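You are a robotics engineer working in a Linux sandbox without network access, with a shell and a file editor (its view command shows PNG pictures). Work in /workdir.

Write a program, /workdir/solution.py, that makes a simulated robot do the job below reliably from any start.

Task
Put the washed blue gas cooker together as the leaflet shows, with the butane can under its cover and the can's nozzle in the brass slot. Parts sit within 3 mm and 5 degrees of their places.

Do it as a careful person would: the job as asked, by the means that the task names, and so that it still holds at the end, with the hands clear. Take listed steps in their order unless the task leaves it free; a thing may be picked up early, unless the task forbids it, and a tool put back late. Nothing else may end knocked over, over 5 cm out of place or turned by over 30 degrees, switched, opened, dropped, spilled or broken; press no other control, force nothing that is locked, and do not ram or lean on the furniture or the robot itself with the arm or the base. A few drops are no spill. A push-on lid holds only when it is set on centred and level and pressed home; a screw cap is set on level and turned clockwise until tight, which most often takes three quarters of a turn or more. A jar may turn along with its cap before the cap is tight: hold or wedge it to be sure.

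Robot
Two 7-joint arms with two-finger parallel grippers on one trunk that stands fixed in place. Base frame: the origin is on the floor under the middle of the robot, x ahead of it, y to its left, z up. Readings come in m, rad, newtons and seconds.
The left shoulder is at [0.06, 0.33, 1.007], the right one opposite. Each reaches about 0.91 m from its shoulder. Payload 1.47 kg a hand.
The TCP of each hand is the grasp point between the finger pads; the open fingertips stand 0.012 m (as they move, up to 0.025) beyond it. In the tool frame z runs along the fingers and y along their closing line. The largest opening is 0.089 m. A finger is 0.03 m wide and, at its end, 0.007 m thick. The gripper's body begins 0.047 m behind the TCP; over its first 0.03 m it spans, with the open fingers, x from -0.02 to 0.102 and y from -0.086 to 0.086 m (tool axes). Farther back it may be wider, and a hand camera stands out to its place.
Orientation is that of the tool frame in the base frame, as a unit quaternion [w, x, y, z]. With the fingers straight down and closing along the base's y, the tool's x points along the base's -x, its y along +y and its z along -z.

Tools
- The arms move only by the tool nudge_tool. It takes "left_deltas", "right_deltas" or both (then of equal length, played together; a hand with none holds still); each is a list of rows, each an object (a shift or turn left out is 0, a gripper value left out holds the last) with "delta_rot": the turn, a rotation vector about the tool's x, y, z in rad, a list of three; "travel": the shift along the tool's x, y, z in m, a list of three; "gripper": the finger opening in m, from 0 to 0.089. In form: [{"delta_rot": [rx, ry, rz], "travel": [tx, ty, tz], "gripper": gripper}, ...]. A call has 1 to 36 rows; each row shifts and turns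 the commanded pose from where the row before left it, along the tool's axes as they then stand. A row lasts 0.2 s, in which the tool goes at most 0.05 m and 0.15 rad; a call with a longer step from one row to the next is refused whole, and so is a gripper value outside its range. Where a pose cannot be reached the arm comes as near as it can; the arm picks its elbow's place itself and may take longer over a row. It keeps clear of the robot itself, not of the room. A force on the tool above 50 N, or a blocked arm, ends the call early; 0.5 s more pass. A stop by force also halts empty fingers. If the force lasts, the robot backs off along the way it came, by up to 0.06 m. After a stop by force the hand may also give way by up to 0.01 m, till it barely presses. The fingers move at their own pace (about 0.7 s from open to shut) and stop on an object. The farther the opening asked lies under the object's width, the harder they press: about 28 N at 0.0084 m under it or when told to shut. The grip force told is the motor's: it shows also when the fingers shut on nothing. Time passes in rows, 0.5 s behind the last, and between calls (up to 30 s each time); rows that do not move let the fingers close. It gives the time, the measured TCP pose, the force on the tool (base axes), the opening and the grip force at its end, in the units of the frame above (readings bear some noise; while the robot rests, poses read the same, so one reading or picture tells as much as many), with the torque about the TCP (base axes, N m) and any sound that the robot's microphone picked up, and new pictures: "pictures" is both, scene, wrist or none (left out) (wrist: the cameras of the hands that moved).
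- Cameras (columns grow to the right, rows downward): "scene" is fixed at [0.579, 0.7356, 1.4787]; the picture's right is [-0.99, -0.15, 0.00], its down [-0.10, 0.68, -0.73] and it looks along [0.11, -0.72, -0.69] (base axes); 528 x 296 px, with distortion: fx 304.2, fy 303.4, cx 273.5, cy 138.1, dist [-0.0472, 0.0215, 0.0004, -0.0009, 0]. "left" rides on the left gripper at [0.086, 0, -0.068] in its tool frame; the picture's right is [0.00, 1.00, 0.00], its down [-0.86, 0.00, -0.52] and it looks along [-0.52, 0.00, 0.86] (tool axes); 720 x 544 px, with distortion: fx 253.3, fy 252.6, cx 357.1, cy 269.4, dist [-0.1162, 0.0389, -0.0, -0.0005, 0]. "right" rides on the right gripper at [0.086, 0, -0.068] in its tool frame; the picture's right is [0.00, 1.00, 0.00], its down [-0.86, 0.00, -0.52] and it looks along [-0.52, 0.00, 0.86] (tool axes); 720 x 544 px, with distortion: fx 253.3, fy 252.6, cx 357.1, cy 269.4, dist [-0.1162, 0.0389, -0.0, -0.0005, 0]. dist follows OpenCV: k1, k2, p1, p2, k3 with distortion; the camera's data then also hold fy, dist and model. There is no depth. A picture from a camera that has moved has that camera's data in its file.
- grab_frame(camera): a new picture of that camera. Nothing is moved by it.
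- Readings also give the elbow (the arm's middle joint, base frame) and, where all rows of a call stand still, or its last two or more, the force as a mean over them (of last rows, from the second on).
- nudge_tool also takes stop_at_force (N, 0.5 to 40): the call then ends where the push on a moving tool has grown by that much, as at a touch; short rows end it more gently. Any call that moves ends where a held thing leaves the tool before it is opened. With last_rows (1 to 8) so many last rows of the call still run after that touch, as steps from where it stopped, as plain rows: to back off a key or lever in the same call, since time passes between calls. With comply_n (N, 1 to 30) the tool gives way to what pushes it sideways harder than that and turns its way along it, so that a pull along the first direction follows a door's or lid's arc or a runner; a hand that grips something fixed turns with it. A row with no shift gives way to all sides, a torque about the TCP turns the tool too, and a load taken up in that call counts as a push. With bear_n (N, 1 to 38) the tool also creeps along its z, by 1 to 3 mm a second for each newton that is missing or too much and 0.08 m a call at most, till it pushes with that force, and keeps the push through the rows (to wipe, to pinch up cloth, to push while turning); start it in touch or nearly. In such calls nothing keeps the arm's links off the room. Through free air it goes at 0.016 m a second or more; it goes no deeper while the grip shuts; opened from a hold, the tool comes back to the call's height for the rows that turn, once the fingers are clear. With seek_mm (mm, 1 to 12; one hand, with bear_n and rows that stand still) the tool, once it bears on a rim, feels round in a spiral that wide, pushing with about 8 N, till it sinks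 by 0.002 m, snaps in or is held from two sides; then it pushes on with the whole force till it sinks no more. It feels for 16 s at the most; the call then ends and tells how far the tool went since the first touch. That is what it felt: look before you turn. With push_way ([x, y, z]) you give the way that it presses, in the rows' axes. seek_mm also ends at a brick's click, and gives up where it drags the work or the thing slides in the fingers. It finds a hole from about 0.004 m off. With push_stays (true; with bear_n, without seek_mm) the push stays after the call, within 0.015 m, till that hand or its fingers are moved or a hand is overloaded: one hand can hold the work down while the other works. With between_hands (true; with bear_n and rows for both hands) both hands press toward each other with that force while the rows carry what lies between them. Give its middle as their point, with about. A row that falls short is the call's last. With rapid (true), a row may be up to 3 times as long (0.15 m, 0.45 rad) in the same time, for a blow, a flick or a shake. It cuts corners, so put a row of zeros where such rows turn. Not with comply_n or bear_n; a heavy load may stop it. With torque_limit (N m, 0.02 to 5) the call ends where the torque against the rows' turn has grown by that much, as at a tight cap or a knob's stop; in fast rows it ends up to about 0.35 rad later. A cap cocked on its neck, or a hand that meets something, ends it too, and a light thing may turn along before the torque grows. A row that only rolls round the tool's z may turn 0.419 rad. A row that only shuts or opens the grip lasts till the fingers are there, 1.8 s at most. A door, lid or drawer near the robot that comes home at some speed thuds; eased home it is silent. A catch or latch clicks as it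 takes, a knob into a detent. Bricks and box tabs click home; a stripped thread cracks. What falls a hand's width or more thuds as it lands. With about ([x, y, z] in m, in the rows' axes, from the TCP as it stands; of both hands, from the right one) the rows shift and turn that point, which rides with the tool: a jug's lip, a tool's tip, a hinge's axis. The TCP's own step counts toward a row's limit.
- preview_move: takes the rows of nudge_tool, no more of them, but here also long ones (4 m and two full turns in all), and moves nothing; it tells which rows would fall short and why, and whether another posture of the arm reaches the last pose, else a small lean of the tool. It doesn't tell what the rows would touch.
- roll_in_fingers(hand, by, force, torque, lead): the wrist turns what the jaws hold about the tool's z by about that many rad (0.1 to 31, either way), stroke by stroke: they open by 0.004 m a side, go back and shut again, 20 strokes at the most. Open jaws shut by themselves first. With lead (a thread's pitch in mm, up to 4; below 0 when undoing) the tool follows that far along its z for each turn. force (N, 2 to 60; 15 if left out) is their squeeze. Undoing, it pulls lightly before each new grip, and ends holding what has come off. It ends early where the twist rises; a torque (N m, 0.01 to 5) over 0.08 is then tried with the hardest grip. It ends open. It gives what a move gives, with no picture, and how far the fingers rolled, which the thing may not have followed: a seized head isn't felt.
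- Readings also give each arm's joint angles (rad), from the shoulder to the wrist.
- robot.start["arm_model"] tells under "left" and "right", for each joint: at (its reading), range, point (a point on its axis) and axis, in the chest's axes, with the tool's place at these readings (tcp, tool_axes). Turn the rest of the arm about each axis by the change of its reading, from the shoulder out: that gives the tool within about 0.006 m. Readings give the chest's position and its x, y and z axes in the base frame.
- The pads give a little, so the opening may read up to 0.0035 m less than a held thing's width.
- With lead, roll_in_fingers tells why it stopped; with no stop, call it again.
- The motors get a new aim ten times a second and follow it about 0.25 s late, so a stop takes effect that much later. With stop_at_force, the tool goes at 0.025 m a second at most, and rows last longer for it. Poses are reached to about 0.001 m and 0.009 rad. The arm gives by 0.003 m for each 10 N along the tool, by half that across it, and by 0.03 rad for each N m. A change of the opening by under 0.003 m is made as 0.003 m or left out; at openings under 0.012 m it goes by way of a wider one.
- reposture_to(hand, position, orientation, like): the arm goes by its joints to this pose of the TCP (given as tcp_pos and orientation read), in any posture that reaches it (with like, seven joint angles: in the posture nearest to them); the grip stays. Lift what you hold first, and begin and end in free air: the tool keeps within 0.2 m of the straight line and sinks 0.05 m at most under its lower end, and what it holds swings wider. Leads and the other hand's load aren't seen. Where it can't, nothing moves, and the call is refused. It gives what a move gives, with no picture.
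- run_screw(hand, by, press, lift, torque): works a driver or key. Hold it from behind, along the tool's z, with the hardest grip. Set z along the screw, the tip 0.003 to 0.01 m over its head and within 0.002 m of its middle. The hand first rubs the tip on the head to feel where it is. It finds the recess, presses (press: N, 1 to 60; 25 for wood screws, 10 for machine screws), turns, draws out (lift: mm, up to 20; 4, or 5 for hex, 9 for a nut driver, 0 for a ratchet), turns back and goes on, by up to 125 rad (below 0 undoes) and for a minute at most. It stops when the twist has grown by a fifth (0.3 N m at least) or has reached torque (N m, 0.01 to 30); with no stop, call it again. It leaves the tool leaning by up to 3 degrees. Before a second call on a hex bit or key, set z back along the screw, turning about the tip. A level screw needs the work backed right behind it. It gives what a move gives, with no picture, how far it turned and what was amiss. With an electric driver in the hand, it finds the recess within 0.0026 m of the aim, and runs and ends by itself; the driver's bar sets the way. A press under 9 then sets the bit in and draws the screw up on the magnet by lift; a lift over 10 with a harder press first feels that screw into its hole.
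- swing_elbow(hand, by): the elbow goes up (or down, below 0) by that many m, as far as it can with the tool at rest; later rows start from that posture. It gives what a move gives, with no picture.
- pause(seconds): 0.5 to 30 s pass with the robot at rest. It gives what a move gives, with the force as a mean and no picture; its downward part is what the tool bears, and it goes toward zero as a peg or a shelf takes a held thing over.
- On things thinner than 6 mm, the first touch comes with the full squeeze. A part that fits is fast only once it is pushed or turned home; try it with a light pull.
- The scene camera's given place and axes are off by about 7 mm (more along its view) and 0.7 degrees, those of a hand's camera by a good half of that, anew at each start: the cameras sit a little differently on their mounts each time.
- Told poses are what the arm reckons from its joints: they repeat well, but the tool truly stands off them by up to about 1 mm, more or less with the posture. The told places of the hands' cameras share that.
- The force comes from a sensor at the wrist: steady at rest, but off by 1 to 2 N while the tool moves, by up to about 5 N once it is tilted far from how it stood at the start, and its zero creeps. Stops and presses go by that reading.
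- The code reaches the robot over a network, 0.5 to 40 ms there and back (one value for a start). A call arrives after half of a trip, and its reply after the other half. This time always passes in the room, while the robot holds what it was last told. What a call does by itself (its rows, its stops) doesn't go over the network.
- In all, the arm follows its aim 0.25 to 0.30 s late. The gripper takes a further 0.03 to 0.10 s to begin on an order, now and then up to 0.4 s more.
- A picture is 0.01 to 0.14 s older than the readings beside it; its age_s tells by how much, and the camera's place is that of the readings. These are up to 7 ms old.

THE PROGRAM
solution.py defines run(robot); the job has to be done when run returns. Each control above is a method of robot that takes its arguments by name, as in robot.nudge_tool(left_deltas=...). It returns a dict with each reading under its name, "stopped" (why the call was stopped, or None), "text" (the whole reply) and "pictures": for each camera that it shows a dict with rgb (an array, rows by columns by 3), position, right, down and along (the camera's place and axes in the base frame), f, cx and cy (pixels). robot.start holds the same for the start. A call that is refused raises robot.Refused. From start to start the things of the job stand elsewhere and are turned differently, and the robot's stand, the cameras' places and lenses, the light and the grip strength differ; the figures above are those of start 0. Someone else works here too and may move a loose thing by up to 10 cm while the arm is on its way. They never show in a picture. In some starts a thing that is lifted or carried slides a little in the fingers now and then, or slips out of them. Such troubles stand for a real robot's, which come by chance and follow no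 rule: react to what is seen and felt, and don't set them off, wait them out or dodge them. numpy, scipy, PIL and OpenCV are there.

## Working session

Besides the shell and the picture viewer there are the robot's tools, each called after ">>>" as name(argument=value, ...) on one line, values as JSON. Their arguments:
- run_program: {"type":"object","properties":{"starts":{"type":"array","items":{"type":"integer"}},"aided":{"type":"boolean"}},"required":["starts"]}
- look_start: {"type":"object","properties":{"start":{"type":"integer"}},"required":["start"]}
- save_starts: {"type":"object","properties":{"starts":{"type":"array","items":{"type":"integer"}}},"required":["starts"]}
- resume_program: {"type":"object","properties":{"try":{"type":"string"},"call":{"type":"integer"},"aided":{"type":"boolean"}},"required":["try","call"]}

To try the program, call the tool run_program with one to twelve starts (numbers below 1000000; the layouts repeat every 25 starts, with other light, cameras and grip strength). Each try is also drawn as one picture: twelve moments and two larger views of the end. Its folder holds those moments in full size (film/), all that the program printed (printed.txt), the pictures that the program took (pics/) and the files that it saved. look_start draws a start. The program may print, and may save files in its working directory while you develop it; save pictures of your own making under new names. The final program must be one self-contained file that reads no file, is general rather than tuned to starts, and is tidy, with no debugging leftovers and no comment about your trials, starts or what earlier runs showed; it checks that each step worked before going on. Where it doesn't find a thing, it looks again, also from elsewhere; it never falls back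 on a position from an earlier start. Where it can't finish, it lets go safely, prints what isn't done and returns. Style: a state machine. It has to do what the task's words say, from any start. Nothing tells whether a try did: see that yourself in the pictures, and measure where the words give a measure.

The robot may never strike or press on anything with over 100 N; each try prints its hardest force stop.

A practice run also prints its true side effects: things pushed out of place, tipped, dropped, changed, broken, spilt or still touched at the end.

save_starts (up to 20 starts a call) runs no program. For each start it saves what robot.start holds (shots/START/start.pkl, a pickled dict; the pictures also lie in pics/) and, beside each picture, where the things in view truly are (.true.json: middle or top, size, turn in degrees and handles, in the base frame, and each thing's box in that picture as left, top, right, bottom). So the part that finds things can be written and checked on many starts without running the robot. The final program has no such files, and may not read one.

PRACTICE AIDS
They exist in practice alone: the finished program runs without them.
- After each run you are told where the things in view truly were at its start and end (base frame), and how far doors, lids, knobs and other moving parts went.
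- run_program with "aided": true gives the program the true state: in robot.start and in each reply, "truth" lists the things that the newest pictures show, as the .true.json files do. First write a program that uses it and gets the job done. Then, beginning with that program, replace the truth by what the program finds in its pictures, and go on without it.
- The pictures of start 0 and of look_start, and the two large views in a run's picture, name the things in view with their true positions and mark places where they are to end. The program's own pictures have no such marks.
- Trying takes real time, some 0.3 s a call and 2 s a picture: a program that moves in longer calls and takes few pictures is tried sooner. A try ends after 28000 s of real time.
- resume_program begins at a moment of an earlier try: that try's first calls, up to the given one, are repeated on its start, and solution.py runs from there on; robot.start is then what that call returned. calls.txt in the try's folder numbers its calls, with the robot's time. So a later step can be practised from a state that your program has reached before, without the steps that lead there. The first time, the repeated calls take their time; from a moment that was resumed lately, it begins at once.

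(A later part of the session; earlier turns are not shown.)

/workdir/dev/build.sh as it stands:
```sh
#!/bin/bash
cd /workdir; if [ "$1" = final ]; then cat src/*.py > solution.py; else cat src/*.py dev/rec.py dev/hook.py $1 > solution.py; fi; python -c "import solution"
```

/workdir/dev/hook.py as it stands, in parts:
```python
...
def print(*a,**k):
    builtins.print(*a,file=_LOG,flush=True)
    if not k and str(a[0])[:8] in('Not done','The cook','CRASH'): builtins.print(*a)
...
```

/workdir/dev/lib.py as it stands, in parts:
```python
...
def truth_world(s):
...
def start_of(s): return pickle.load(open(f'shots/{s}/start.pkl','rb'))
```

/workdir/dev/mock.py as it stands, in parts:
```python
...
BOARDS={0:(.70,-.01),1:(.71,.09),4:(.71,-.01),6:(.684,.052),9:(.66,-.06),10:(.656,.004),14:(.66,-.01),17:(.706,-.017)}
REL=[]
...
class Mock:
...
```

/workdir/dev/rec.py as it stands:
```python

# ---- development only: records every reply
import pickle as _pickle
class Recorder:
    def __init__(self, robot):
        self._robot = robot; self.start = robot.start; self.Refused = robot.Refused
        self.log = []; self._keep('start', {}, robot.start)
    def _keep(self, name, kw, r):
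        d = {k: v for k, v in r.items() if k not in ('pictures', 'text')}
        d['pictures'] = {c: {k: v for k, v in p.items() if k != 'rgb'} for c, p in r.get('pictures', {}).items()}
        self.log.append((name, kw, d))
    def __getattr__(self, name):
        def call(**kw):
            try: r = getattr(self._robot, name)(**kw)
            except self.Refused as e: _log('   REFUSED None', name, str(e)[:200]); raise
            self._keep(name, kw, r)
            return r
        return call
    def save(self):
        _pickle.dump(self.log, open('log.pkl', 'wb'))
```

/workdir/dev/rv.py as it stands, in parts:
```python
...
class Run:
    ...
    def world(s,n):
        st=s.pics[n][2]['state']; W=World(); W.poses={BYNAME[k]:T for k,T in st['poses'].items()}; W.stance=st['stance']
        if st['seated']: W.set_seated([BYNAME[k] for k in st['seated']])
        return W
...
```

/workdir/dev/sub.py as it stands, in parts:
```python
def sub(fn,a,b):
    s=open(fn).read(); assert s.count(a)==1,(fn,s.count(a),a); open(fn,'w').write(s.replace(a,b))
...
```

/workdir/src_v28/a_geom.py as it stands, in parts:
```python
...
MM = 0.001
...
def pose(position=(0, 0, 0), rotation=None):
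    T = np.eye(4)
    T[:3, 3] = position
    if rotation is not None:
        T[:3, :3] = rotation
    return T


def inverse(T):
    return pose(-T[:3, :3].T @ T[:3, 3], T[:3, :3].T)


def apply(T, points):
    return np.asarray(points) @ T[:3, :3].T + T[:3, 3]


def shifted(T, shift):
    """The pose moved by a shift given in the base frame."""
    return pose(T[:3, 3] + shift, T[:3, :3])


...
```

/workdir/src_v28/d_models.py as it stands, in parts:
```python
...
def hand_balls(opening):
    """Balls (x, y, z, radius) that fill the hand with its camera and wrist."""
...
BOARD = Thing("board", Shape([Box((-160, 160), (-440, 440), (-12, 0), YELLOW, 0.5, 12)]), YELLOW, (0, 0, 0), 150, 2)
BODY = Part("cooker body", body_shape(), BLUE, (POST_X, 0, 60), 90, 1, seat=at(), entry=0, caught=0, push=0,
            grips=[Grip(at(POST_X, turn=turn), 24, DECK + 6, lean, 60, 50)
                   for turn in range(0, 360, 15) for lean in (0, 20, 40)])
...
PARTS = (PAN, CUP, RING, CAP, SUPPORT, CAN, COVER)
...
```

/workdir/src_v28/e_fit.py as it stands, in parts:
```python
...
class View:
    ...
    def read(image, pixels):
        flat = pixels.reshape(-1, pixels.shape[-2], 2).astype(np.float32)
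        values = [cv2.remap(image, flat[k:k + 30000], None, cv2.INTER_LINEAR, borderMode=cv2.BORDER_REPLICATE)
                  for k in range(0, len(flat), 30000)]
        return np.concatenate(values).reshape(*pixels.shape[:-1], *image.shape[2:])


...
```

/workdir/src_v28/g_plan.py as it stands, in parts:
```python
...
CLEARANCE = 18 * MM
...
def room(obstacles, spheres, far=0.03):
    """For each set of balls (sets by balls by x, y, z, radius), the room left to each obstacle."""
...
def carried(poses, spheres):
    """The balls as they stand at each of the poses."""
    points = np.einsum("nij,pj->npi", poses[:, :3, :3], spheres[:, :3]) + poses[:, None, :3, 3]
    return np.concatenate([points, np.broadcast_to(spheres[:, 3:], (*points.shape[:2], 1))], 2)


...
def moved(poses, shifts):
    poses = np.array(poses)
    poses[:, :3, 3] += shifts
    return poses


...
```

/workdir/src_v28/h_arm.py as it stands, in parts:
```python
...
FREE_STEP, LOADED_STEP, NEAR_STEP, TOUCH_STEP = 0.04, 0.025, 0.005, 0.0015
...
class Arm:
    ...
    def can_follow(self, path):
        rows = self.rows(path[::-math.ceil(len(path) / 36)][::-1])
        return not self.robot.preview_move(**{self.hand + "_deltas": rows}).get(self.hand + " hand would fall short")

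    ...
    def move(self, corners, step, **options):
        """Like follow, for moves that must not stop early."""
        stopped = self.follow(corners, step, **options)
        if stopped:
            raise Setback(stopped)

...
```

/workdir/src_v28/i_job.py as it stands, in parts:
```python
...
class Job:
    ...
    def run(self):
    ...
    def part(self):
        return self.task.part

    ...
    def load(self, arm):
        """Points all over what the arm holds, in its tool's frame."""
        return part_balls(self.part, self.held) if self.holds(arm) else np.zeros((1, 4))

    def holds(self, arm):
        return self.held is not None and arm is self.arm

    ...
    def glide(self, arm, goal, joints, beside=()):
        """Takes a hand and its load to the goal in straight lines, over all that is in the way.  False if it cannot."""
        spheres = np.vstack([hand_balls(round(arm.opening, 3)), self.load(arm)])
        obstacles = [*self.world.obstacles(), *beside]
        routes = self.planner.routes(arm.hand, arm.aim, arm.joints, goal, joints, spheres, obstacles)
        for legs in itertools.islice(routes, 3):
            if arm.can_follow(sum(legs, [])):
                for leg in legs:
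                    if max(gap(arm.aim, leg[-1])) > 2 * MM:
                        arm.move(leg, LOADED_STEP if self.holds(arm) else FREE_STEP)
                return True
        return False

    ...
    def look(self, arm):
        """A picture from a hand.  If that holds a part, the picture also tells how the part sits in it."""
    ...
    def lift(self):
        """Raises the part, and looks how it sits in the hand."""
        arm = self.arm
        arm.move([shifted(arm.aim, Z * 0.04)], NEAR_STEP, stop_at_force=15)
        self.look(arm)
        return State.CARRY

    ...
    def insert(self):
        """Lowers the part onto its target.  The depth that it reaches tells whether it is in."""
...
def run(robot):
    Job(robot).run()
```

View /tmp/m1.png

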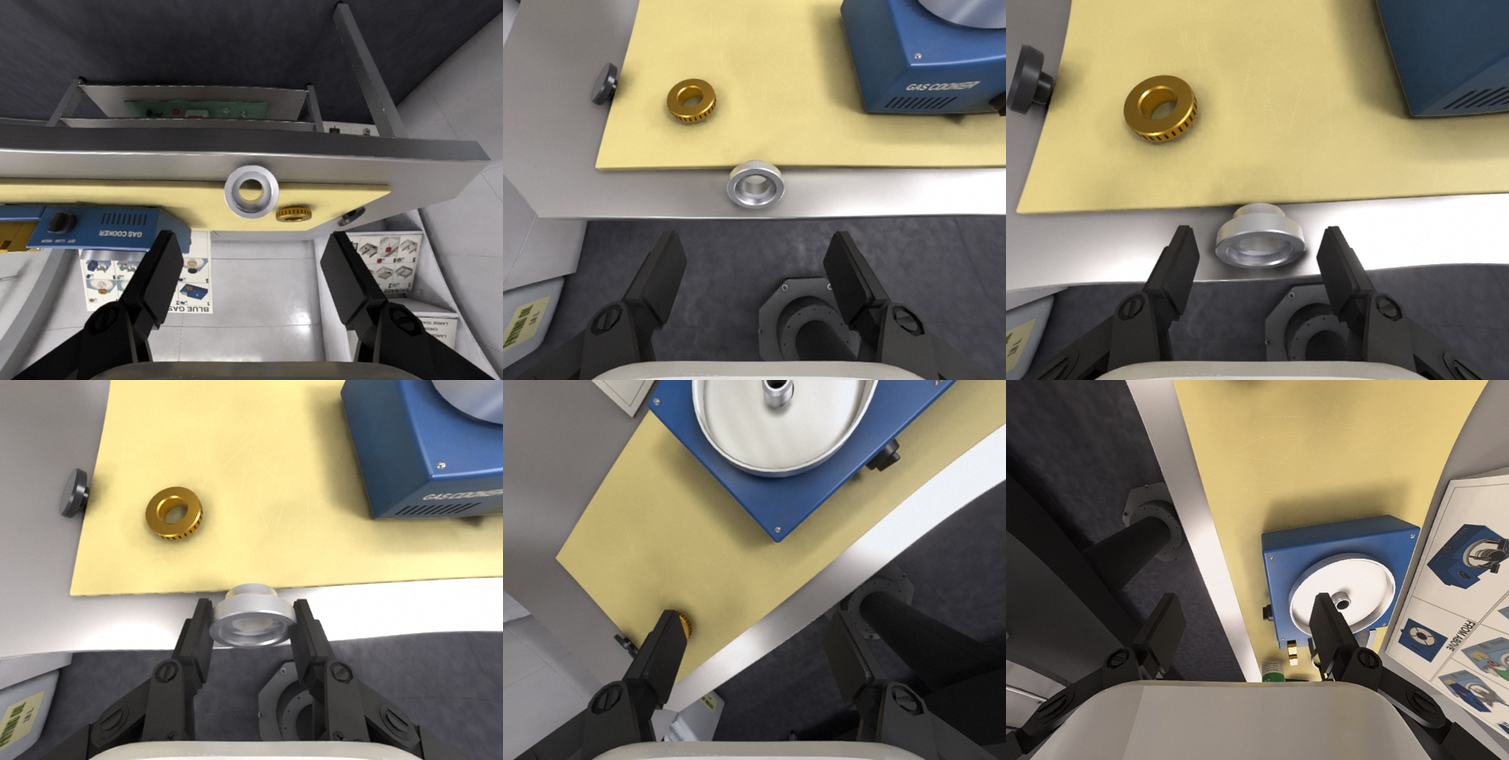

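View /tmp/m2.png

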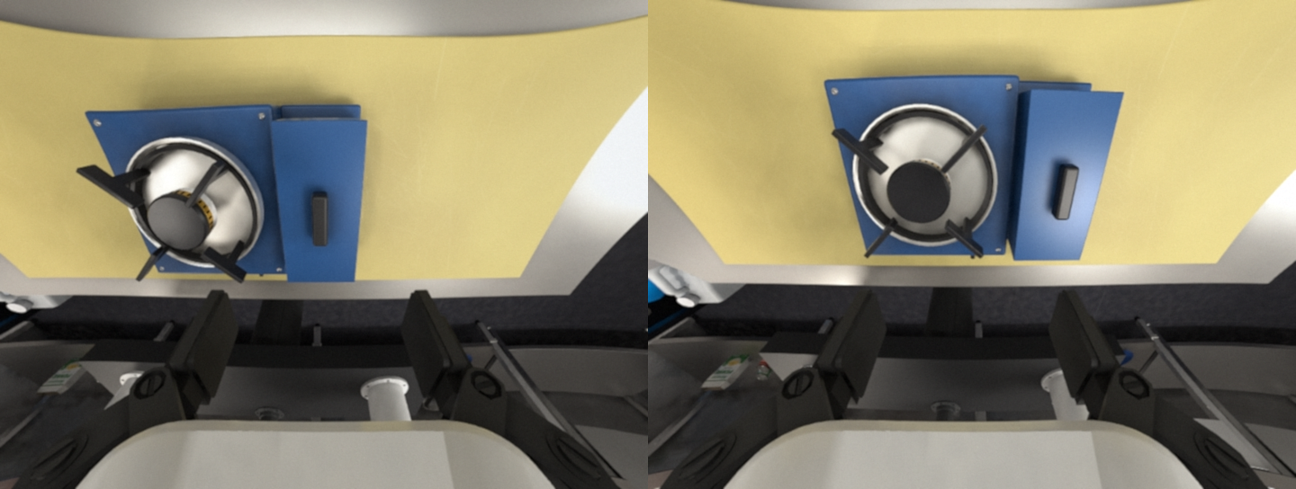

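```bash
cd /workdir && sed -n 200,393p src/g_plan.py; python - <<'E'
import json
for n in ('093_right','102_left','109_left'):
    d=json.load(open(f'/workdir/runs/047_start2114/pics/{n}.json')); print(n,{k:d[k] for k in ('position','along')})
E
ls dev
```

```text
        flat = tools.reshape(-1, 4, 4)
        rise = np.tile(Z * (part.entry + OVERLOOK), (len(flat), 1))
        obstacles = world.obstacles(part, give=0 if held is None else 2 * MM)
        cost = self.strokes(hand, flat, rise, openings, obstacles) + 3 * flat[:, 2, 1] ** 2
        return tools, cost.reshape(len(grips), -1)

    def grasps(self, world, part, shunned=(), among=None):
        """All the hands and grips that can take the part where it lies, each at its best turn.
        Grasps like the shunned ones come at a higher cost."""
        found = []
        for hand in self.chains:
            grips = part.grips if among is None else among[hand]
            if grips:
                tools, cost = self.picks(world, hand, part, grips)
                for earlier in shunned:
                    cost += 1.5 * (np.abs(tools[..., :3, :3] - earlier[:3, :3]).max((2, 3)) < 0.5)
                found += [Transfer(row.min() + grip.cost, part, hand, grip, turns[row.argmin()])
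                          for grip, turns, row in zip(grips, tools, cost) if np.isfinite(row.min())]
        return found

    def transfer(self, world, grasps, spot=None):
        """The best of the grasps for taking their part to the spot, or to its seat; None if none will do."""
        found = []
        for hand in {grasp.hand for grasp in grasps}:
            mine = [grasp for grasp in grasps if grasp.hand == hand]
            costs = self.places(world, hand, mine[0].part, [grasp.grip for grasp in mine], spot)[1].min(1)
            found += [grasp._replace(cost=grasp.cost + cost, spot=spot)
                      for grasp, cost in zip(mine, costs) if np.isfinite(cost)]
        return min(found, key=lambda option: option.cost, default=None)

    def relay(self, world, part, grasps):
        """A transfer to a free spot of the board from which the part can then be taken to its seat, or None."""
        seating = {hand: [grip for grip, row in zip(part.grips, self.places(world, hand, part, part.grips, None)[1])
                          if np.isfinite(row.min())] for hand in self.chains}
        found = []
        for spot in free_spots(world, part)[:160]:
            there = world.with_part(part, spot)
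            second = self.transfer(there, self.grasps(there, part, among=seating))
            first = second and self.transfer(world, grasps, spot)
            if first:
                found.append(first._replace(cost=first.cost + second.cost))
                if len(found) > 4 or found[-1].cost < 3:
                    break
        return min(found, key=lambda option: option.cost, default=None)

    def meeting(self, world, task, held):
        """The tool pose in which the part can be offered to the other hand, and that hand's transfer; or None."""
        part, taker = task.part, self.other(task.hand)
        seating = np.minimum(self.places(world, taker, part, part.grips, None)[1].min(1), 3)
        giver = [Obstacle(whole_hand(task.grip.loose), np.eye(4), 4 * MM, 2)]
        takes = []
        for grip, cost in zip(part.grips, seating):
            tools = held @ part.turns @ grip.tool
            crowd = np.max([crowding(giver, carried(tools @ pose(-Z * back), hand_balls(opening)))
                            for back, opening in ((0, grip.width), (0, grip.wide), (0.03, grip.wide))], 0)
            takes += [(c + cost + grip.cost, grip, tool) for c, tool in zip(crowd, tools) if np.isfinite(c)]
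        takes = sorted(takes, key=lambda take: take[0])[:12]

        across = Y if task.hand == "right" else -Y
        ways = [rot(Z * azimuth * DEG) @ rot(swing(-Z, across) * lean / 90) @ rot(Z * roll * DEG) @ FINGERS_DOWN
                for azimuth in (-30, 0, 30) for lean in (60, 90) for roll in range(0, 360, 45)]
        offers = np.array([pose(apply(world.poses[BOARD], (-0.08, y, z)), R)
                           for y in (-0.22, 0, 0.22) for z in (0.14, 0.22) for R in ways])
        obstacles = [o._replace(margin=CLEARANCE) for o in world.obstacles(part)]
        openings = np.tile((task.grip.width, task.grip.loose), (len(offers), 1))
        offering = self.strokes(task.hand, offers, -STANDOFF * offers[:, :3, 2], openings, obstacles)
        offering += crowding(obstacles, carried(offers, part_balls(part, held))) + 5 * offers[:, 2, 3]
        offering += world.on_cooker(offers[:, :2, 3], 0.03)
        best = np.argsort(offering)[:min(120, np.isfinite(offering).sum())]
        if not takes or not len(best):
            return None
        tools = np.array([offers[k] @ tool for k in best for _, _, tool in takes])
        openings = np.array([(grip.width, grip.wide) for _ in best for _, grip, _ in takes])
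        cost = self.strokes(taker, tools, -STANDOFF * tools[:, :3, 2], openings, obstacles)
        cost += np.add.outer(offering[best], [take[0] for take in takes]).ravel()
        k = cost.argmin()
        if not np.isfinite(cost[k]):
            return None
        return offers[best[k // len(takes)]], Transfer(cost[k], part, taker, takes[k % len(takes)][1], tools[k])

    def turn_over(self, world, part, shunned):
        """A grasp from which the other hand can take the part over, or None."""
        among = dict.fromkeys(self.chains, part.grips + part.back_grips)
        for grasp in sorted(self.grasps(world, part, shunned, among), key=lambda grasp: grasp.cost)[:6]:
            if self.meeting(world, grasp, inverse(grasp.grip.tool)):
                return grasp._replace(hand_over=True)
        return None

    def seat_cost(self, world, part):
        """How hard it is to put the part on its seat when its turn has come."""
        for earlier in PARTS[:PARTS.index(part)]:
            world = world.with_part(earlier, world.seat(earlier), earlier not in world.seated)
        return min(self.places(world, hand, part, part.grips, None)[1].min() for hand in self.chains)

    def drag(self, world, parts):
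        """The slide of the cooker over the board that best brings the parts' seats within reach, or None."""
        body, outline = world.poses[BODY], part_balls(BODY, np.eye(4))
        loose = [o for o in world.obstacles(BODY, *world.seated) if o.worry]
        best, least = None, min(max(self.seat_cost(world, part) for part in parts), 9) - 1
        for shift in sorted(lattice(0.12, 0.06, 0, step=0.008) * [1, 2, 1], key=np.linalg.norm)[1:]:
            way, price = moved([body] * 5, shift * np.linspace(0.2, 1, 5)[:, None]), 20 * np.linalg.norm(shift)
            if (shift[0] > 0 or price > least or not world.squarely_on_board(way[-1], 2 * MM)
                    or room(loose, carried(way, outline)).min() < 5 * MM):
                continue
            short = world.with_part(BODY, shifted(way[-1], -unit(shift) * 3 * MM))
            price += max(self.seat_cost(short, part) for part in parts)
            for hand in self.chains if price < least else ():
                tools, cost = (a[:, 0] for a in self.picks(world, hand, BODY, BODY.grips))
                cost += self.picks(short, hand, BODY, BODY.grips)[1][:, 0] + [grip.cost for grip in BODY.grips]
                k = cost.argmin()
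                if price + cost[k] < least:
                    best, least = Transfer(cost[k], BODY, hand, BODY.grips[k], tools[k], way[-1]), price + cost[k]
        return best

    def routes(self, hand, start, joints, goal, end, spheres, obstacles):
        """Ways from a pose and its joints to another that keep the balls clear, lowest first.
        Each has three legs: up, across and down."""
        chain = self.chains[hand]
        count = int(max(gap(start, goal)[0] / 0.025, np.abs(end - joints).max() / 0.1)) + 2
        share = np.linspace(0, 1, count)[:, None]
        turns = chain.forward(joints + (end - joints) * share)[0]
        misfit = rotvec(start[:3, :3] @ turns[0].T) * (1 - share) + rotvec(goal[:3, :3] @ turns[-1].T) * share
        turns = rot(misfit) @ turns
        at_ends = np.minimum(room(obstacles, carried(np.array([start, goal]), spheres)), CLEARANCE) - 1.5 * MM
        for height in np.arange(min(start[2, 3], goal[2, 3]), 1.25, 0.015):
            a, b = (np.r_[T[:2, 3], max(T[2, 3], height)] for T in (start, goal))
            easiest, least = None, np.inf
            for pull in (0, 0.03, 0.09):
                points = a + (b - a) * share
                points += unit((chain.shoulder - points) * [1, 1, 0]) * pull * (0.5 + np.sin(math.pi * share))
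                across = [pose(point, R) for point, R in zip(points, turns)]
                legs = line(start, across[0], 0.02), across, line(across[-1], goal, 0.02)
                if least < 2 or any((room(obstacles, carried(np.array(leg), spheres)) < need).any()
                                    for leg, need in zip(legs, (at_ends[0], CLEARANCE, at_ends[1]))):
                    break
                effort = self.effort(hand, np.array(across), obstacles).max() + 10 * pull
                if effort < least:
                    easiest, least = across, effort
            if easiest:
                yield easiest[:1], easiest[1:], [goal]

    def gate(self, world, hand, height, tool, joints):
        """An easy pose over a tool pose, at least at that height, and the joints in which a straight move from the
        given ones ends there.  If need be it is nearer to the shoulder or farther off, and leans less."""
        chain = self.chains[hand]
        inward, rise = unit((chain.shoulder - tool[:3, 3]) * [1, 1, 0]), Z * max(height - tool[2, 3], 0)
        ways = np.array(list(itertools.product(np.arange(-0.1, 0.3, 0.05), (0, 0.5, 1))))
        changes = [np.r_[rise + inward * pull, swing(tool[:3, 2], -Z) * righting] for pull, righting in ways]
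        paths = np.array([[nudged(tool, change * k / 12) for k in range(1, 13)] for change in changes])
        ends, strain = chain.trail(joints, paths)
        gates = paths[:, -1]
        k = np.argmin(np.minimum(strain, 20) + self.effort(hand, gates, world.obstacles()) + np.abs(ways) @ (2, 0.6))
        return gates[k], ends[k] if np.isfinite(strain[k]) else chain.easiest(gates[k])

    def viewpoints(self, world, hands, load, target, distance):
        """Hands and tool poses from which to look at a point from different sides, the best first.
        hands gives a cost for using each hand."""
        tools = np.array([gaze(target, distance, azimuth * DEG, lean * DEG)
                          for azimuth in range(0, 360, 20) for lean in (0, 20, 40, 55)])
        obstacles = [o._replace(margin=0.025) for o in world.obstacles()]
        spheres = np.vstack([hand_balls(WIDE_OPEN), load])
        common = crowding(obstacles, carried(tools, spheres)) + (1 + tools[:, 2, 2]) * 3
        costs = {hand: self.effort(hand, tools, obstacles) + common + hands[hand] for hand in hands}
        hand = min(costs, key=lambda hand: np.sort(np.minimum(costs[hand], 20))[:8].sum())
        cost, eyes = costs[hand], (tools @ NOMINAL_MOUNT)[:, :3, 3]
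        while np.isfinite(cost.min()):
            k = cost.argmin()
            yield hand, tools[k]
            apart = np.linalg.norm(eyes - eyes[k], axis=1) / distance
            cost = np.where(apart < 0.2, np.inf, cost + 6 * np.maximum(0.7 - apart, 0))


def free_spots(world, part):
    """Poses on the board that leave room round the part, the roomy ones near the robot's middle first."""
    board, things = world.poses[BOARD], [o for o in world.obstacles(part) if o.worry]
    ways = [np.eye(4)] + {COVER: [at(turn=90)], CAN: [at(turn=a) @ LYING for a in range(0, 360, 45)]}.get(part, [])
    rated = []
    for way in ways:
        points = apply(way, part.shape.skin)
        low, high = points.min(0), points.max(0)
        way = shifted(way, -np.r_[(low + high)[:2] / 2, low[2]])
        shifts = lattice(*(BOARD.shape.high - (high - low) / 2 - 0.015)[:2], 0, step=0.04)
        spots = board @ moved([way] * len(shifts), shifts)
        space = room(things, carried(spots, part_balls(part, np.eye(4))), 0.06).min(1)
        middles = apply(board, shifts)
        free = (space > 15 * MM) & (world.ground(middles[:, :2]) < middles[:, 2] + MM)
        rated += zip((np.linalg.norm(middles[:, :2], axis=1) - 3 * space + 0.02 * tilt(way))[free], spots[free])
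    return [spot for _, spot in sorted(rated, key=lambda item: item[0])]


def gaze(target, distance, azimuth, lean):
    """The tool pose from which the camera has the target in the clear part of its picture."""
    R = rot(Z * azimuth) @ rot(Y * lean) @ FINGERS_DOWN
    return pose(target - R @ (NOMINAL_MOUNT[:3, 3] + unit([-0.27, 0, 1]) * distance), R)
093_right {'position': [0.5642, 0.1098, 0.9915], 'along': [-0.0137, 0.2415, -0.9703]}
102_left {'position': [0.5671, 0.2105, 0.995], 'along': [-0.0911, -0.5092, -0.8558]}
109_left {'position': [0.5052, 0.0622, 0.9799], 'along': [0.079, 0.1331, -0.9879]}
ask.py
ask2.py
ask3.py
ask4.py
ask5.py
b1.py
ba.py
brief.py
build.sh
calls.py
cv.py
data.py
e1.py
e2.py
e3.py
ed.py
edge.py
env.py
ex.py
exp_cover.py
f1.py
f2.py
f3.py
fa.py
fb.py
fc.py
fd.py
fe.py
ff.py
fg.py
fh.py
h1.py
h2.py
hook.py
hs.py
hv.py
joint.pkl
jt.py
lay.py
lib.py
m1.py
m2.py
m3.py
m4.py
m5.py
mock.py
mont.py
ns.py
p1.py
p2.py
p3.py
p4.py
par.sh
pl.py
pl2.py
pm.py
po.py
pr1.py
probe.py
r85.py
r85b.py
rec.py
rv.py
s1.py
sub.py
sv.py
t1.py
t_kin.py
u1.py
var1.py
var2.py
x2.py
x_askew.py
x_hop.py
x_lost.py
xlib.py
```

```bash
cd /workdir && python - <<'E'
import sys; sys.path.insert(0,'dev')
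from sub import sub
sub('src/g_plan.py','''    def gate(self, world, hand, height, tool, joints):''','''    def inland(self, world, hand, tool, spheres):
        """A level way from a tool pose at the front of the board toward its middle, as far as there is room."""
        board, obstacles = world.poses[BOARD], world.obstacles()
        lengths = np.arange(0, max(-0.04 - apply(inverse(board), tool[:3, 3])[0], MM), 0.01)
        way = moved([tool] * len(lengths), np.outer(lengths, board[:3, 0]))
        space, effort = room(obstacles, carried(way, spheres)), self.effort(hand, way, obstacles)
        clear = (space >= np.minimum(space[0], CLEARANCE) - MM).all(1) & (effort < effort[0] + 1)
        return list(way[1:np.cumprod(clear).sum()])

    def gate(self, world, hand, height, tool, joints):''')
sub('src/i_job.py','''    def holds(self, arm):''','''    def bulk(self, arm):
        """Balls that fill the hand and its load, in the tool's frame."""
        return np.vstack([hand_balls(round(arm.opening, 3)), self.load(arm)])

    def holds(self, arm):''')
sub('src/i_job.py','''        spheres = np.vstack([hand_balls(round(arm.opening, 3)), self.load(arm)])
        obstacles = [*self.world.obstacles(), *beside]
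        routes = self.planner.routes(arm.hand, arm.aim, arm.joints, goal, joints, spheres, obstacles)
''','''        obstacles = [*self.world.obstacles(), *beside]
        routes = self.planner.routes(arm.hand, arm.aim, arm.joints, goal, joints, self.bulk(arm), obstacles)
''')
sub('src/i_job.py','''        """Raises the part, and looks how it sits in the hand."""
        arm = self.arm
        arm.move([shifted(arm.aim, Z * 0.04)], NEAR_STEP, stop_at_force=15)
        self.look(arm)
''','''        """Raises the part, looks how it sits in the hand, and takes it away from the table's edge while it is low."""
        arm = self.arm
        arm.move([shifted(arm.aim, Z * 0.04)], NEAR_STEP, stop_at_force=15)
        self.look(arm)
        way = self.planner.inland(self.world, arm.hand, arm.aim, self.bulk(arm))
        if len(way) > 1 and arm.can_follow(way):
            arm.move(way[-1:], LOADED_STEP)
''')
E
awk 'length>120' src/*.py; cat dev/edge.py; sed -n 1,60p dev/mock.py; cat dev/par.sh; cat dev/lay.py | head -40
```

```text
exec(open('dev/lib.py').read())
rng=np.random.default_rng(0)
for s in map(int,sys.argv[1:]):
    W=truth_world(s); st=start_of(s); P=Planner({h:Chain(st,h) for h in('left','right')})
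    if BODY not in W.poses: continue
    cs=[P.seat_cost(W,p) for p in PARTS]; beyond=[p for p,c in zip(PARTS,cs) if c>3.5]; note=''
    if beyond:
        t=P.drag(W.with_part(PAN,W.seat(PAN),True),beyond); note='drag %s'%(t and ((t.spot-W.poses[BODY])[:2,3]/MM).round())
        if t: W=W.with_part(BODY,t.spot)
    worst={}
    for part in (CAN,COVER,SUPPORT):
        c=[]
        for k in range(8):
            V=W.with_part(BODY,shifted(W.poses[BODY],[*rng.uniform(-2,2,2)*MM,0])@turn_z(rng.uniform(-.7,.7)*DEG))
            for e in PARTS[:PARTS.index(part)]:
                V=V.with_part(e,V.seat(e)@at(*rng.uniform(-2,2,2),turn=rng.uniform(-3,3)*(e is SUPPORT)),True)
            c.append(min(P.places(V,h,part,part.grips,None)[1].min() for h in P.chains))
        worst[part.name.split()[-1]]='%.1f/%.1f'%(np.median(c),max(c))
    print(s,note,*worst.values(),flush=True)
"""Runs the state machine on made-up layouts with a kinematic robot and perfect sight."""
exec(open('dev/lib.py').read())
BOARDS={0:(.70,-.01),1:(.71,.09),4:(.71,-.01),6:(.684,.052),9:(.66,-.06),10:(.656,.004),14:(.66,-.01),17:(.706,-.017)}
REL=[]
for s in range(25):
    W=truth_world(s); b=np.array([*BOARDS.get(s,W.poses[BOARD][:2,3]),0])
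    REL.append({p:shifted(W.poses[p],-b) for p in PARTS if p in W.poses})
def layout(seed):
    r=np.random.default_rng(seed)
    while True:
        W=World(); b=np.array([r.choice([.56,.61,.66,.71,.71]),r.choice([-.11,-.06,-.01,.04,.09]),0])
        W.poses[BOARD]=pose(b+Z*0.752)
        if r.random()<0.2: W.poses[BODY]=pose(b+Z*0.752,rot(Z*-90*DEG))
        else:
            for _ in range(200):
                T=pose(b+[r.uniform(-.08,.03),r.uniform(-.04,.04),0.752],rot(Z*(r.choice([0,90,180,270])+r.normal()*14)*DEG))
                if W.squarely_on_board(T,0): break
            W.poses[BODY]=T
        W.stance=W.poses[BODY]; ok=True
        for p in PARTS:
            for _ in range(60):
                T=shifted(REL[r.integers(25)][p],b)
                if abs(T[2,2])>0.999: T=shifted(T,[*r.normal(size=2)*(0.004 if p in(PAN,SUPPORT) else 0.01),0])
                obs=[o for o in W.obstacles(p) if o.worry][1:]
                if room(obs,carried(T[None],part_balls(p,np.eye(4)))).min()>0.012 and (abs(T[2,2])<0.999 or W.over(BOARD,BOARD.shape.solids[0],T[:2,3],-0.02)): break
            else: ok=False; break
            W.poses[p]=T
        if ok and seed>=1000:
            for p in PARTS:
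                for _ in range(30):
                    a=r.uniform(0,7); T=W.poses[p]; T=pose(T[:3,3]+r.uniform(.05,.1)*np.array([math.cos(a),math.sin(a),0]),rot(Z*r.normal()*0.4)@T[:3,:3])
                    if seed>=2000 and p in(CAN,COVER,SUPPORT) and r.random()<0.5:
                        R=rot(Z*r.uniform(0,7))@{CAN:LYING[:3,:3],COVER:np.eye(3),SUPPORT:np.eye(3)}[p]; T=pose(T[:3,3]-R@p.shape.middle,R); T=shifted(T,Z*(0.752-lowest(p,T)))
                    obs=[o for o in W.obstacles(p) if o.worry]
                    if abs(T[2,3]-0.752)<(0.001 if p is not CAN else 0.03) and room(obs,carried(T[None],part_balls(p,np.eye(4)))).min()>0.008 and W.over(BOARD,BOARD.shape.solids[0],apply(T,p.shape.middle)[:2],-0.02):
                        W.poses[p]=T; break
        if ok: return W
class Mock:
    class Refused(Exception): pass
    def __init__(s,start):
        s.start=dict(start); s.ch={h:Chain(start,h) for h in('left','right')}; s.calls=0; s.notes=[]
        s.q={h:np.array(start[h+'_joint angles']) for h in s.ch}; s.open={h:WIDE_OPEN for h in s.ch}; s.aim={h:s.fk(h) for h in s.ch}
    def fk(s,h):
        R,p,_,_=s.ch[h].forward(s.q[h][None]); return pose(p[0],R[0])
    def reply(s,stopped=None):
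        s.calls+=1; d={'stopped':stopped}
        for h in s.ch:
            T=s.fk(h); x,y,z,w=Rotation.from_matrix(T[:3,:3]).as_quat()
            d.update({h+'_tcp_pos':T[:3,3].tolist(),h+'_orientation':[w,x,y,z],h+'_joint angles':s.q[h].tolist(),h+'_opening':s.open[h],h+'_force':[0,0,0]})
        return d
    def play(s,h,rows):
        T,q,short,c=s.aim[h],s.q[h].copy(),False,s.ch[h]; hi=c.high.copy(); hi[3]=2.8
        for row in rows:
            step=pose(row.get('travel',[0,0,0]),rot(np.array(row.get('delta_rot',[0,0,0.]))))
            if max(gap(step,np.eye(4)))==0: continue
            for U in line(T,T@step,0.03):
                for k in range(25):
                    R,p,ax,pt=c.forward(q[None]); e=np.r_[U[:3,3]-p[0],0.2*rotvec(U[:3,:3]@R[0].T)]
                    if np.linalg.norm(e)<2e-4: break
                    J=np.hstack([np.cross(ax[0],p[0]-pt[0]),0.2*ax[0]]).T; free=np.ones(7)
#!/bin/bash
# usage: par.sh script args...   (splits the args over two processes)
s=$1; shift; n=$(( ($#+1)/2 ))
python3 $s "${@:1:$n}" > /tmp/a.txt 2>&1 & python3 $s "${@:$((n+1))}" > /tmp/b.txt 2>&1; wait; cat /tmp/a.txt /tmp/b.txt
exec(open('dev/lib.py').read())
BOARDS={0:(.70,-.01),1:(.71,.09),4:(.71,-.01),6:(.684,.052),9:(.66,-.06),10:(.656,.004),14:(.66,-.01),17:(.706,-.017)}
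for s in range(25):
    W=truth_world(s); b=np.array(BOARDS.get(s,W.poses[BOARD][:2,3]))
    print(s,b,'body',W.poses[BODY][:2,3]-b,round(heading(W.poses[BODY])/DEG),*[f"{p.name[-3:]}{((W.poses[p][:2,3]-b)*1000).round().astype(int)}" for p in PARTS if p in W.poses])
```

```bash
cd /workdir && sed -n 60,140p dev/mock.py; dev/build.sh final; cat dev/lib.py | head -30
```

```text
                    J=np.hstack([np.cross(ax[0],p[0]-pt[0]),0.2*ax[0]]).T; free=np.ones(7)
                    for _ in range(3):
                        Jf=J*free; d=Jf.T@np.linalg.solve(Jf@Jf.T+2e-5*np.eye(6),e)
                        bad=((q>=hi-0.02)&(d>0))|((q<=c.low+0.02)&(d<0))
                        if not bad.any(): break
                        free[bad]=0
                    q=np.clip(q+d/max(1,np.abs(d).max()/0.1),c.low+0.02,hi-0.02)
                short|=np.linalg.norm(e)>2e-3
            T=T@step
        return T,q,short
    def nudge_tool(s,**kw):
        h='left' if 'left_deltas' in kw else 'right'; rows=kw[h+'_deltas']
        T,s.q[h],short=s.play(h,rows)
        for row in rows: s.open[h]=row.get('gripper',s.open[h])
        s.aim[h]=T if gap(T,s.fk(h))[0]<2.5*MM else s.fk(h)
        if gap(T,s.fk(h))[0]>2.5*MM: s.notes.append(f'short{gap(T,s.fk(h))[0]*1000:.0f}')
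        return s.reply()
    def preview_move(s,**kw):
        h='left' if 'left_deltas' in kw else 'right'
        return {h+' hand would fall short':s.play(h,kw[h+'_deltas'])[2]}
    def reposture_to(s,hand,position,orientation,like):
        s.q[hand]=np.array(like); s.aim[hand]=s.fk(hand); return s.reply()
class MockJob(Job):
    def __init__(s,robot,W): super().__init__(robot); s.true=W; s.log=[]
    def survey(s):
        for a in s.arms.values(): s.hop(a,a.parking)
        s.world=s.true; return State.PLAN
    def look(s,arm): return None
    def verify(s,th,views,spans=0): return Fit(s.world.poses[th],1,200,False)
    def track(s,th,views):
        if not views: s.log.append('noview')
        return 0.0
    def cooker_in_doubt(s,v): return False
    def refresh(s,*a,**k): return False
    def seating_error(s,part,views): return Fit(s.world.poses.get(part,s.world.seat(part)),1,200,False),0
    def close_on(s,arm,grip): arm.set_fingers(grip.width); return True
    def lower(s,aside):
        s.arm.follow([s.tool_at(0,aside)],0.01); return (s.arm.pose-s.tool_at(0))[2,3]
    def note(s,th,fit):
        if fit is None and th in s.world.poses: s.last=th,s.world.poses[th]
        return super().note(th,fit)
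    def search(s):
        th,T=s.last; s.log.append('SEARCH '+th.name); s.searches[th]=0; s.note(th,Fit(T,1,200,False)); return State.PLAN
    def carry_out(s,state):
        t=s.task
        if state is State.APPROACH and (t.spot is not None or t.hand_over or t.cost>3.5): s.log.append(f"{t.part.name.split()[-1]}{'>spot' if t.spot is not None else ''}{'>hand' if t.hand_over else ''}:{t.hand[0]}{t.cost:.1f}")
        if state in(State.GRASP,State.INSERT):
            st=s.planner.chains[t.hand].strain(s.arm.joints[None])[0]
            if st>3: s.log.append(f'strain{st:.0f}@{state.name[0]}-{t.part.name.split()[-1]}')
        if state in(State.PUT_ASIDE,State.GIVE_UP,State.HAND_OVER): s.log.append(state.name)
        try: return super().carry_out(state)
        except Setback as e: s.log.append(f'[{state.name} {s.task.part.name}: {e}]'); raise
        except Exception as e:
            import traceback; s.log.append('CRASH '+repr(e)+str(traceback.extract_tb(e.__traceback__)[-1])); raise
    def glide(s,arm,goal,joints,beside=()):
        ok=super().glide(arm,goal,joints,beside)
        if not ok: s.log.append('noglide'+('-'+s.part.name.split()[-1] if s.holds(arm) else ''))
        if not ok and os.environ.get('WHY'):
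            P=s.planner; ob=[*s.world.obstacles(),*beside]; sp=np.vstack([hand_balls(round(arm.opening,3)),s.load(arm)])
            n=len(list(itertools.islice(P.routes(arm.hand,arm.aim,arm.joints,goal,joints,sp,ob),3)))
            q,st=P.chains[arm.hand].postures([goal]); ups=moved([goal]*8,np.outer(np.arange(8)*0.03,Z))
            builtins.print('  glide failed',arm.hand,'routes',n,'from',arm.aim[:3,3],'to',goal[:3,3],'z',goal[:3,2],'x',goal[:3,0],'\n     q0',arm.joints.round(1),'q1',q[0].round(1),'effort up',P.effort(arm.hand,ups,ob).round(1),'\n     room up',(room(ob,carried(ups,sp)).min(1)*1000).round(0),'which',room(ob,carried(ups,sp)).argmin(1))
            s.fails+=1
            if s.fails>=int(os.environ['WHY']): raise SystemExit
        return ok
    fails=0
def fit_pose(shape,T,*a,**k): return Fit(T,1,200,False)
import builtins
def print(*a,**k): pass
def trial(seed):
    W=layout(seed); rb=Mock(start_of(seed%25)); j=MockJob(rb,W); t0=time.time(); B=W.poses[BODY]; b=W.poses[BOARD][:2,3]; j.run()
    builtins.print(seed,'OK' if len(j.world.seated)==7 and 'GIVE_UP' not in j.log else 'FAIL',f'board{b} body{B[:2,3]} {heading(B)/DEG:.0f}',f'{time.time()-t0:.0f}s',' '.join(j.log+rb.notes)[:400],flush=True)
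    return j
if __name__=='__main__':
    for seed in map(int,sys.argv[1:]):
        if os.environ.get('WHY'): builtins.print('seed',seed)
        with contextlib.suppress(SystemExit): trial(seed)
import sys,time,os; sys.path.insert(0,'dev')
os.environ.setdefault('OMP_NUM_THREADS','1'); os.environ.setdefault('OPENBLAS_NUM_THREADS','1')
from data import *
for f in sorted(glob.glob(os.environ.get('SRC','src')+'/*.py')): exec(compile(open(f).read(),f,'exec'))
np.set_printoptions(precision=3,suppress=True,linewidth=170)
exec(open('dev/env.py').read().split("linewidth=170)\n")[1])
KEY={'body':BODY,'pan':PAN,'cup':CUP,'ring':RING,'cap':CAP,'support':SUPPORT,'can':CAN,'cover':COVER,'board':BOARD}
def truth_world(s):
    T={}
    for f in glob.glob(f'shots/{s}/pics/*.true.json'):
        for t in json.load(open(f))['things']: T[t['name']]=t
    W=World()
    for k,th in KEY.items():
        t=T.get(NAMES[k])
        if t is None or k=='board': continue
        W.poses[th]=tpose(k,t)
        if k in('cup','ring','cap') and t['tilt']>5:
            R=rot(Y*-t['tilt']*DEG); W.poses[th]=pose(np.array(t['centre'])-R@Z*t['size'][2]/2,R)
    b=T.get(NAMES['board']); xy=b['centre'][:2] if b else {1:(.71,.09),6:(.66,.04),9:(.66,-.06),17:(.71,-.01)}.get(s,W.poses[BODY][:2,3])
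    W.poses[BOARD]=pose([*xy,0.752]); W.stance=W.poses[BODY]
    return W
def start_of(s): return pickle.load(open(f'shots/{s}/start.pkl','rb'))
```

```bash
cd /workdir && cat > dev/inl.py <<'E'
src=open('dev/mock.py').read().split("if __name__=='__main__':")[0]
exec(src)
def true_layout(s):
    W=truth_world(s)
    if s in BOARDS: W.poses[BOARD]=pose([*BOARDS[s],0.752])
    return W
class J(MockJob):
    def lift(s):
        x0=apply(inverse(s.world.poses[BOARD]),s.arm.aim[:3,3])[0]; r=super().lift(); x1=apply(inverse(s.world.poses[BOARD]),s.arm.aim[:3,3])[0]
        if x0<-0.08: s.log.append(f'{s.part.name.split()[-1]}({x0*100:.0f}>{x1*100:.0f})')
        return r
for s in map(int,sys.argv[1:]):
    W=true_layout(s)
    if any(p not in W.poses for p in (BODY,*PARTS)):
        for p in PARTS:
            if p not in W.poses: W.poses[p]=shifted(REL[4][p],[*W.poses[BOARD][:2,3],0])
    if BODY not in W.poses: continue
    rb=Mock(start_of(s)); j=J(rb,W); j.run()
    builtins.print(s,'OK' if len(j.world.seated)==7 else 'FAIL',' '.join(j.log+rb.notes)[:400],flush=True)
E
time dev/par.sh dev/inl.py $(seq 0 24) > /tmp/new.txt; cat /tmp/new.txt
```

```text
0 OK cup(-18>-15) can(-8>-4)
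1 OK body>spot:l0.0 cup(-20>-5) cap(-12>-5) can>spot:r1.3 can(-13>-4) can(-8>-4)
2 OK cup(-16>-5) cap(-10>-5) can(-11>-4)
3 OK cup(-15>-4) cap(-9>-5) can(-16>-7)
4 OK cup(-16>-5)
5 OK cup(-16>-16) ring(-12>-8) can(-17>-17) cover(-9>-4)
6 OK cup(-13>-5) can>spot:r3.4 can(-10>-6) can(-8>-4)
7 OK cup(-20>-14) can(-9>-4) cover(-11>-5)
8 OK cup(-8>-9) ring(-11>-5) cap(-11>-4) can(-10>-5)
9 OK cup(-13>-5) ring(-14>-5) can>spot:l0.9 can(-15>-7)
10 OK cup(-17>-4) ring(-12>-5) can(-13>-5)
11 OK cup(-15>-5) ring(-9>-5) can(-16>-9) cover(-12>-5)
12 OK cup(-18>-4) ring(-12>-7) cap(-10>-5) can(-16>-6) cover(-9>-5)
13 OK cup(-15>-4) ring(-10>-5) can(-13>-7) cover(-10>-4)
14 OK cup(-20>-5) ring(-8>-4) can(-12>-10) cover(-9>-4)
15 OK cup(-15>-4) ring(-11>-4) can(-15>-4)
16 OK cup(-13>-4) ring(-11>-4) can(-14>-5)
17 OK cup(-15>-7)
18 OK cup(-16>-9) ring(-8>-4) can(-10>-4)
19 OK cup(-11>-5) can(-8>-4)
20 OK cup(-10>-6) ring(-10>-4) can(-12>-6)
21 OK cup(-19>-15) noglide-cup can(-15>-6)
22 OK cup(-18>-4) can(-15>-5) cover(-12>-5)
23 OK cup(-14>-12) ring(-12>-5) cap(-10>-5) can(-10>-4) cover(-9>-4)
24 OK cup(-16>-13) ring(-13>-5) can(-11>-5) cover(-13>-5)
real	4m1.147s
user	7m10.711s
sys	0m0.866s
```

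```bash
cd /workdir && (SRC=src_v28 python3 dev/inl.py 21 > /tmp/a.txt 2>&1 & WHY=1 python3 dev/inl.py 21 > /tmp/b.txt 2>&1; wait; cat /tmp/a.txt /tmp/b.txt); sed -n 50,90p runs/047_start2121/calls.txt | tr '\n' ';'
```

```text
21 OK cup(-19>-19) noglide-cup can(-15>-15)
  glide failed left routes 3 from [0.407 0.052 0.809] to [ 0.559 -0.017  0.902] z [ 0.  0. -1.] x [ 0.866 -0.5    0.   ] 
     q0 [ 1.4  0.6 -0.2  2.5  1.3 -0.9  0. ] q1 [0.6 0.5 0.  1.5 0.  1.1 0.1] effort up [0.  0.  0.  0.  0.  0.  0.2 1.3] 
     room up [30. 30. 30. 30. 30. 30. 30. 30.] which [0 0 0 0 0 0 0 0]
50 126.7 s preview_move;51 129.3 s nudge_tool;52 130.3 s nudge_tool;53 139.2 s preview_move;54 139.9 s nudge_tool;55 140.8 s nudge_tool;56 142.2 s nudge_tool;57 143.2 s nudge_tool;58 145.5 s nudge_tool;59 147.9 s nudge_tool;60 148.8 s nudge_tool;61 150.6 s nudge_tool;62 151.5 s nudge_tool;63 153.9 s nudge_tool;64 154.8 s nudge_tool;65 155.2 s preview_move;66 156.4 s nudge_tool;67 160.1 s nudge_tool;68 161.1 s nudge_tool;69 163.0 s nudge_tool;70 163.9 s nudge_tool;71 165.0 s nudge_tool;72 165.9 s nudge_tool;73 168.3 s nudge_tool;74 169.2 s nudge_tool;75 170.4 s nudge_tool;76 173.4 s nudge_tool;77 174.3 s nudge_tool;78 175.3 s nudge_tool;79 178.0 s nudge_tool;80 179.2 s nudge_tool;81 180.1 s nudge_tool;82 181.1 s nudge_tool;83 182.9 s preview_move;84 184.9 s nudge_tool;85 186.9 s reposture_to;86 187.0 s preview_move;87 187.7 s nudge_tool;88 188.5 s nudge_tool;89 188.6 s preview_move;90 196.4 s nudge_tool;
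```

```bash
cd /workdir && awk 'length>120' src/*.py; dev/build.sh final; cp solution.py solution_v29.py.txt; rm -rf src_v29; cp -r src src_v29; diff solution_v28.py.txt solution.py
```

```text
1542a1543,1551
>     def inland(self, world, hand, tool, spheres):
>         """A level way from a tool pose at the front of the board toward its middle, as far as there is room."""
>         board, obstacles = world.poses[BOARD], world.obstacles()
>         lengths = np.arange(0, max(-0.04 - apply(inverse(board), tool[:3, 3])[0], MM), 0.01)
>         way = moved([tool] * len(lengths), np.outer(lengths, board[:3, 0]))
>         space, effort = room(obstacles, carried(way, spheres)), self.effort(hand, way, obstacles)
>         clear = (space >= np.minimum(space[0], CLEARANCE) - MM).all(1) & (effort < effort[0] + 1)
>         return list(way[1:np.cumprod(clear).sum()])
> 
1776a1786,1789
>     def bulk(self, arm):
>         """Balls that fill the hand and its load, in the tool's frame."""
>         return np.vstack([hand_balls(round(arm.opening, 3)), self.load(arm)])
> 
1796d1808
<         spheres = np.vstack([hand_balls(round(arm.opening, 3)), self.load(arm)])
1798c1810
<         routes = self.planner.routes(arm.hand, arm.aim, arm.joints, goal, joints, spheres, obstacles)
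---
>         routes = self.planner.routes(arm.hand, arm.aim, arm.joints, goal, joints, self.bulk(arm), obstacles)
2096c2108
<         """Raises the part, and looks how it sits in the hand."""
---
>         """Raises the part, looks how it sits in the hand, and takes it away from the table's edge while it is low."""
2099a2112,2114
>         way = self.planner.inland(self.world, arm.hand, arm.aim, self.bulk(arm))
>         if len(way) > 1 and arm.can_follow(way):
>             arm.move(way[-1:], LOADED_STEP)
```

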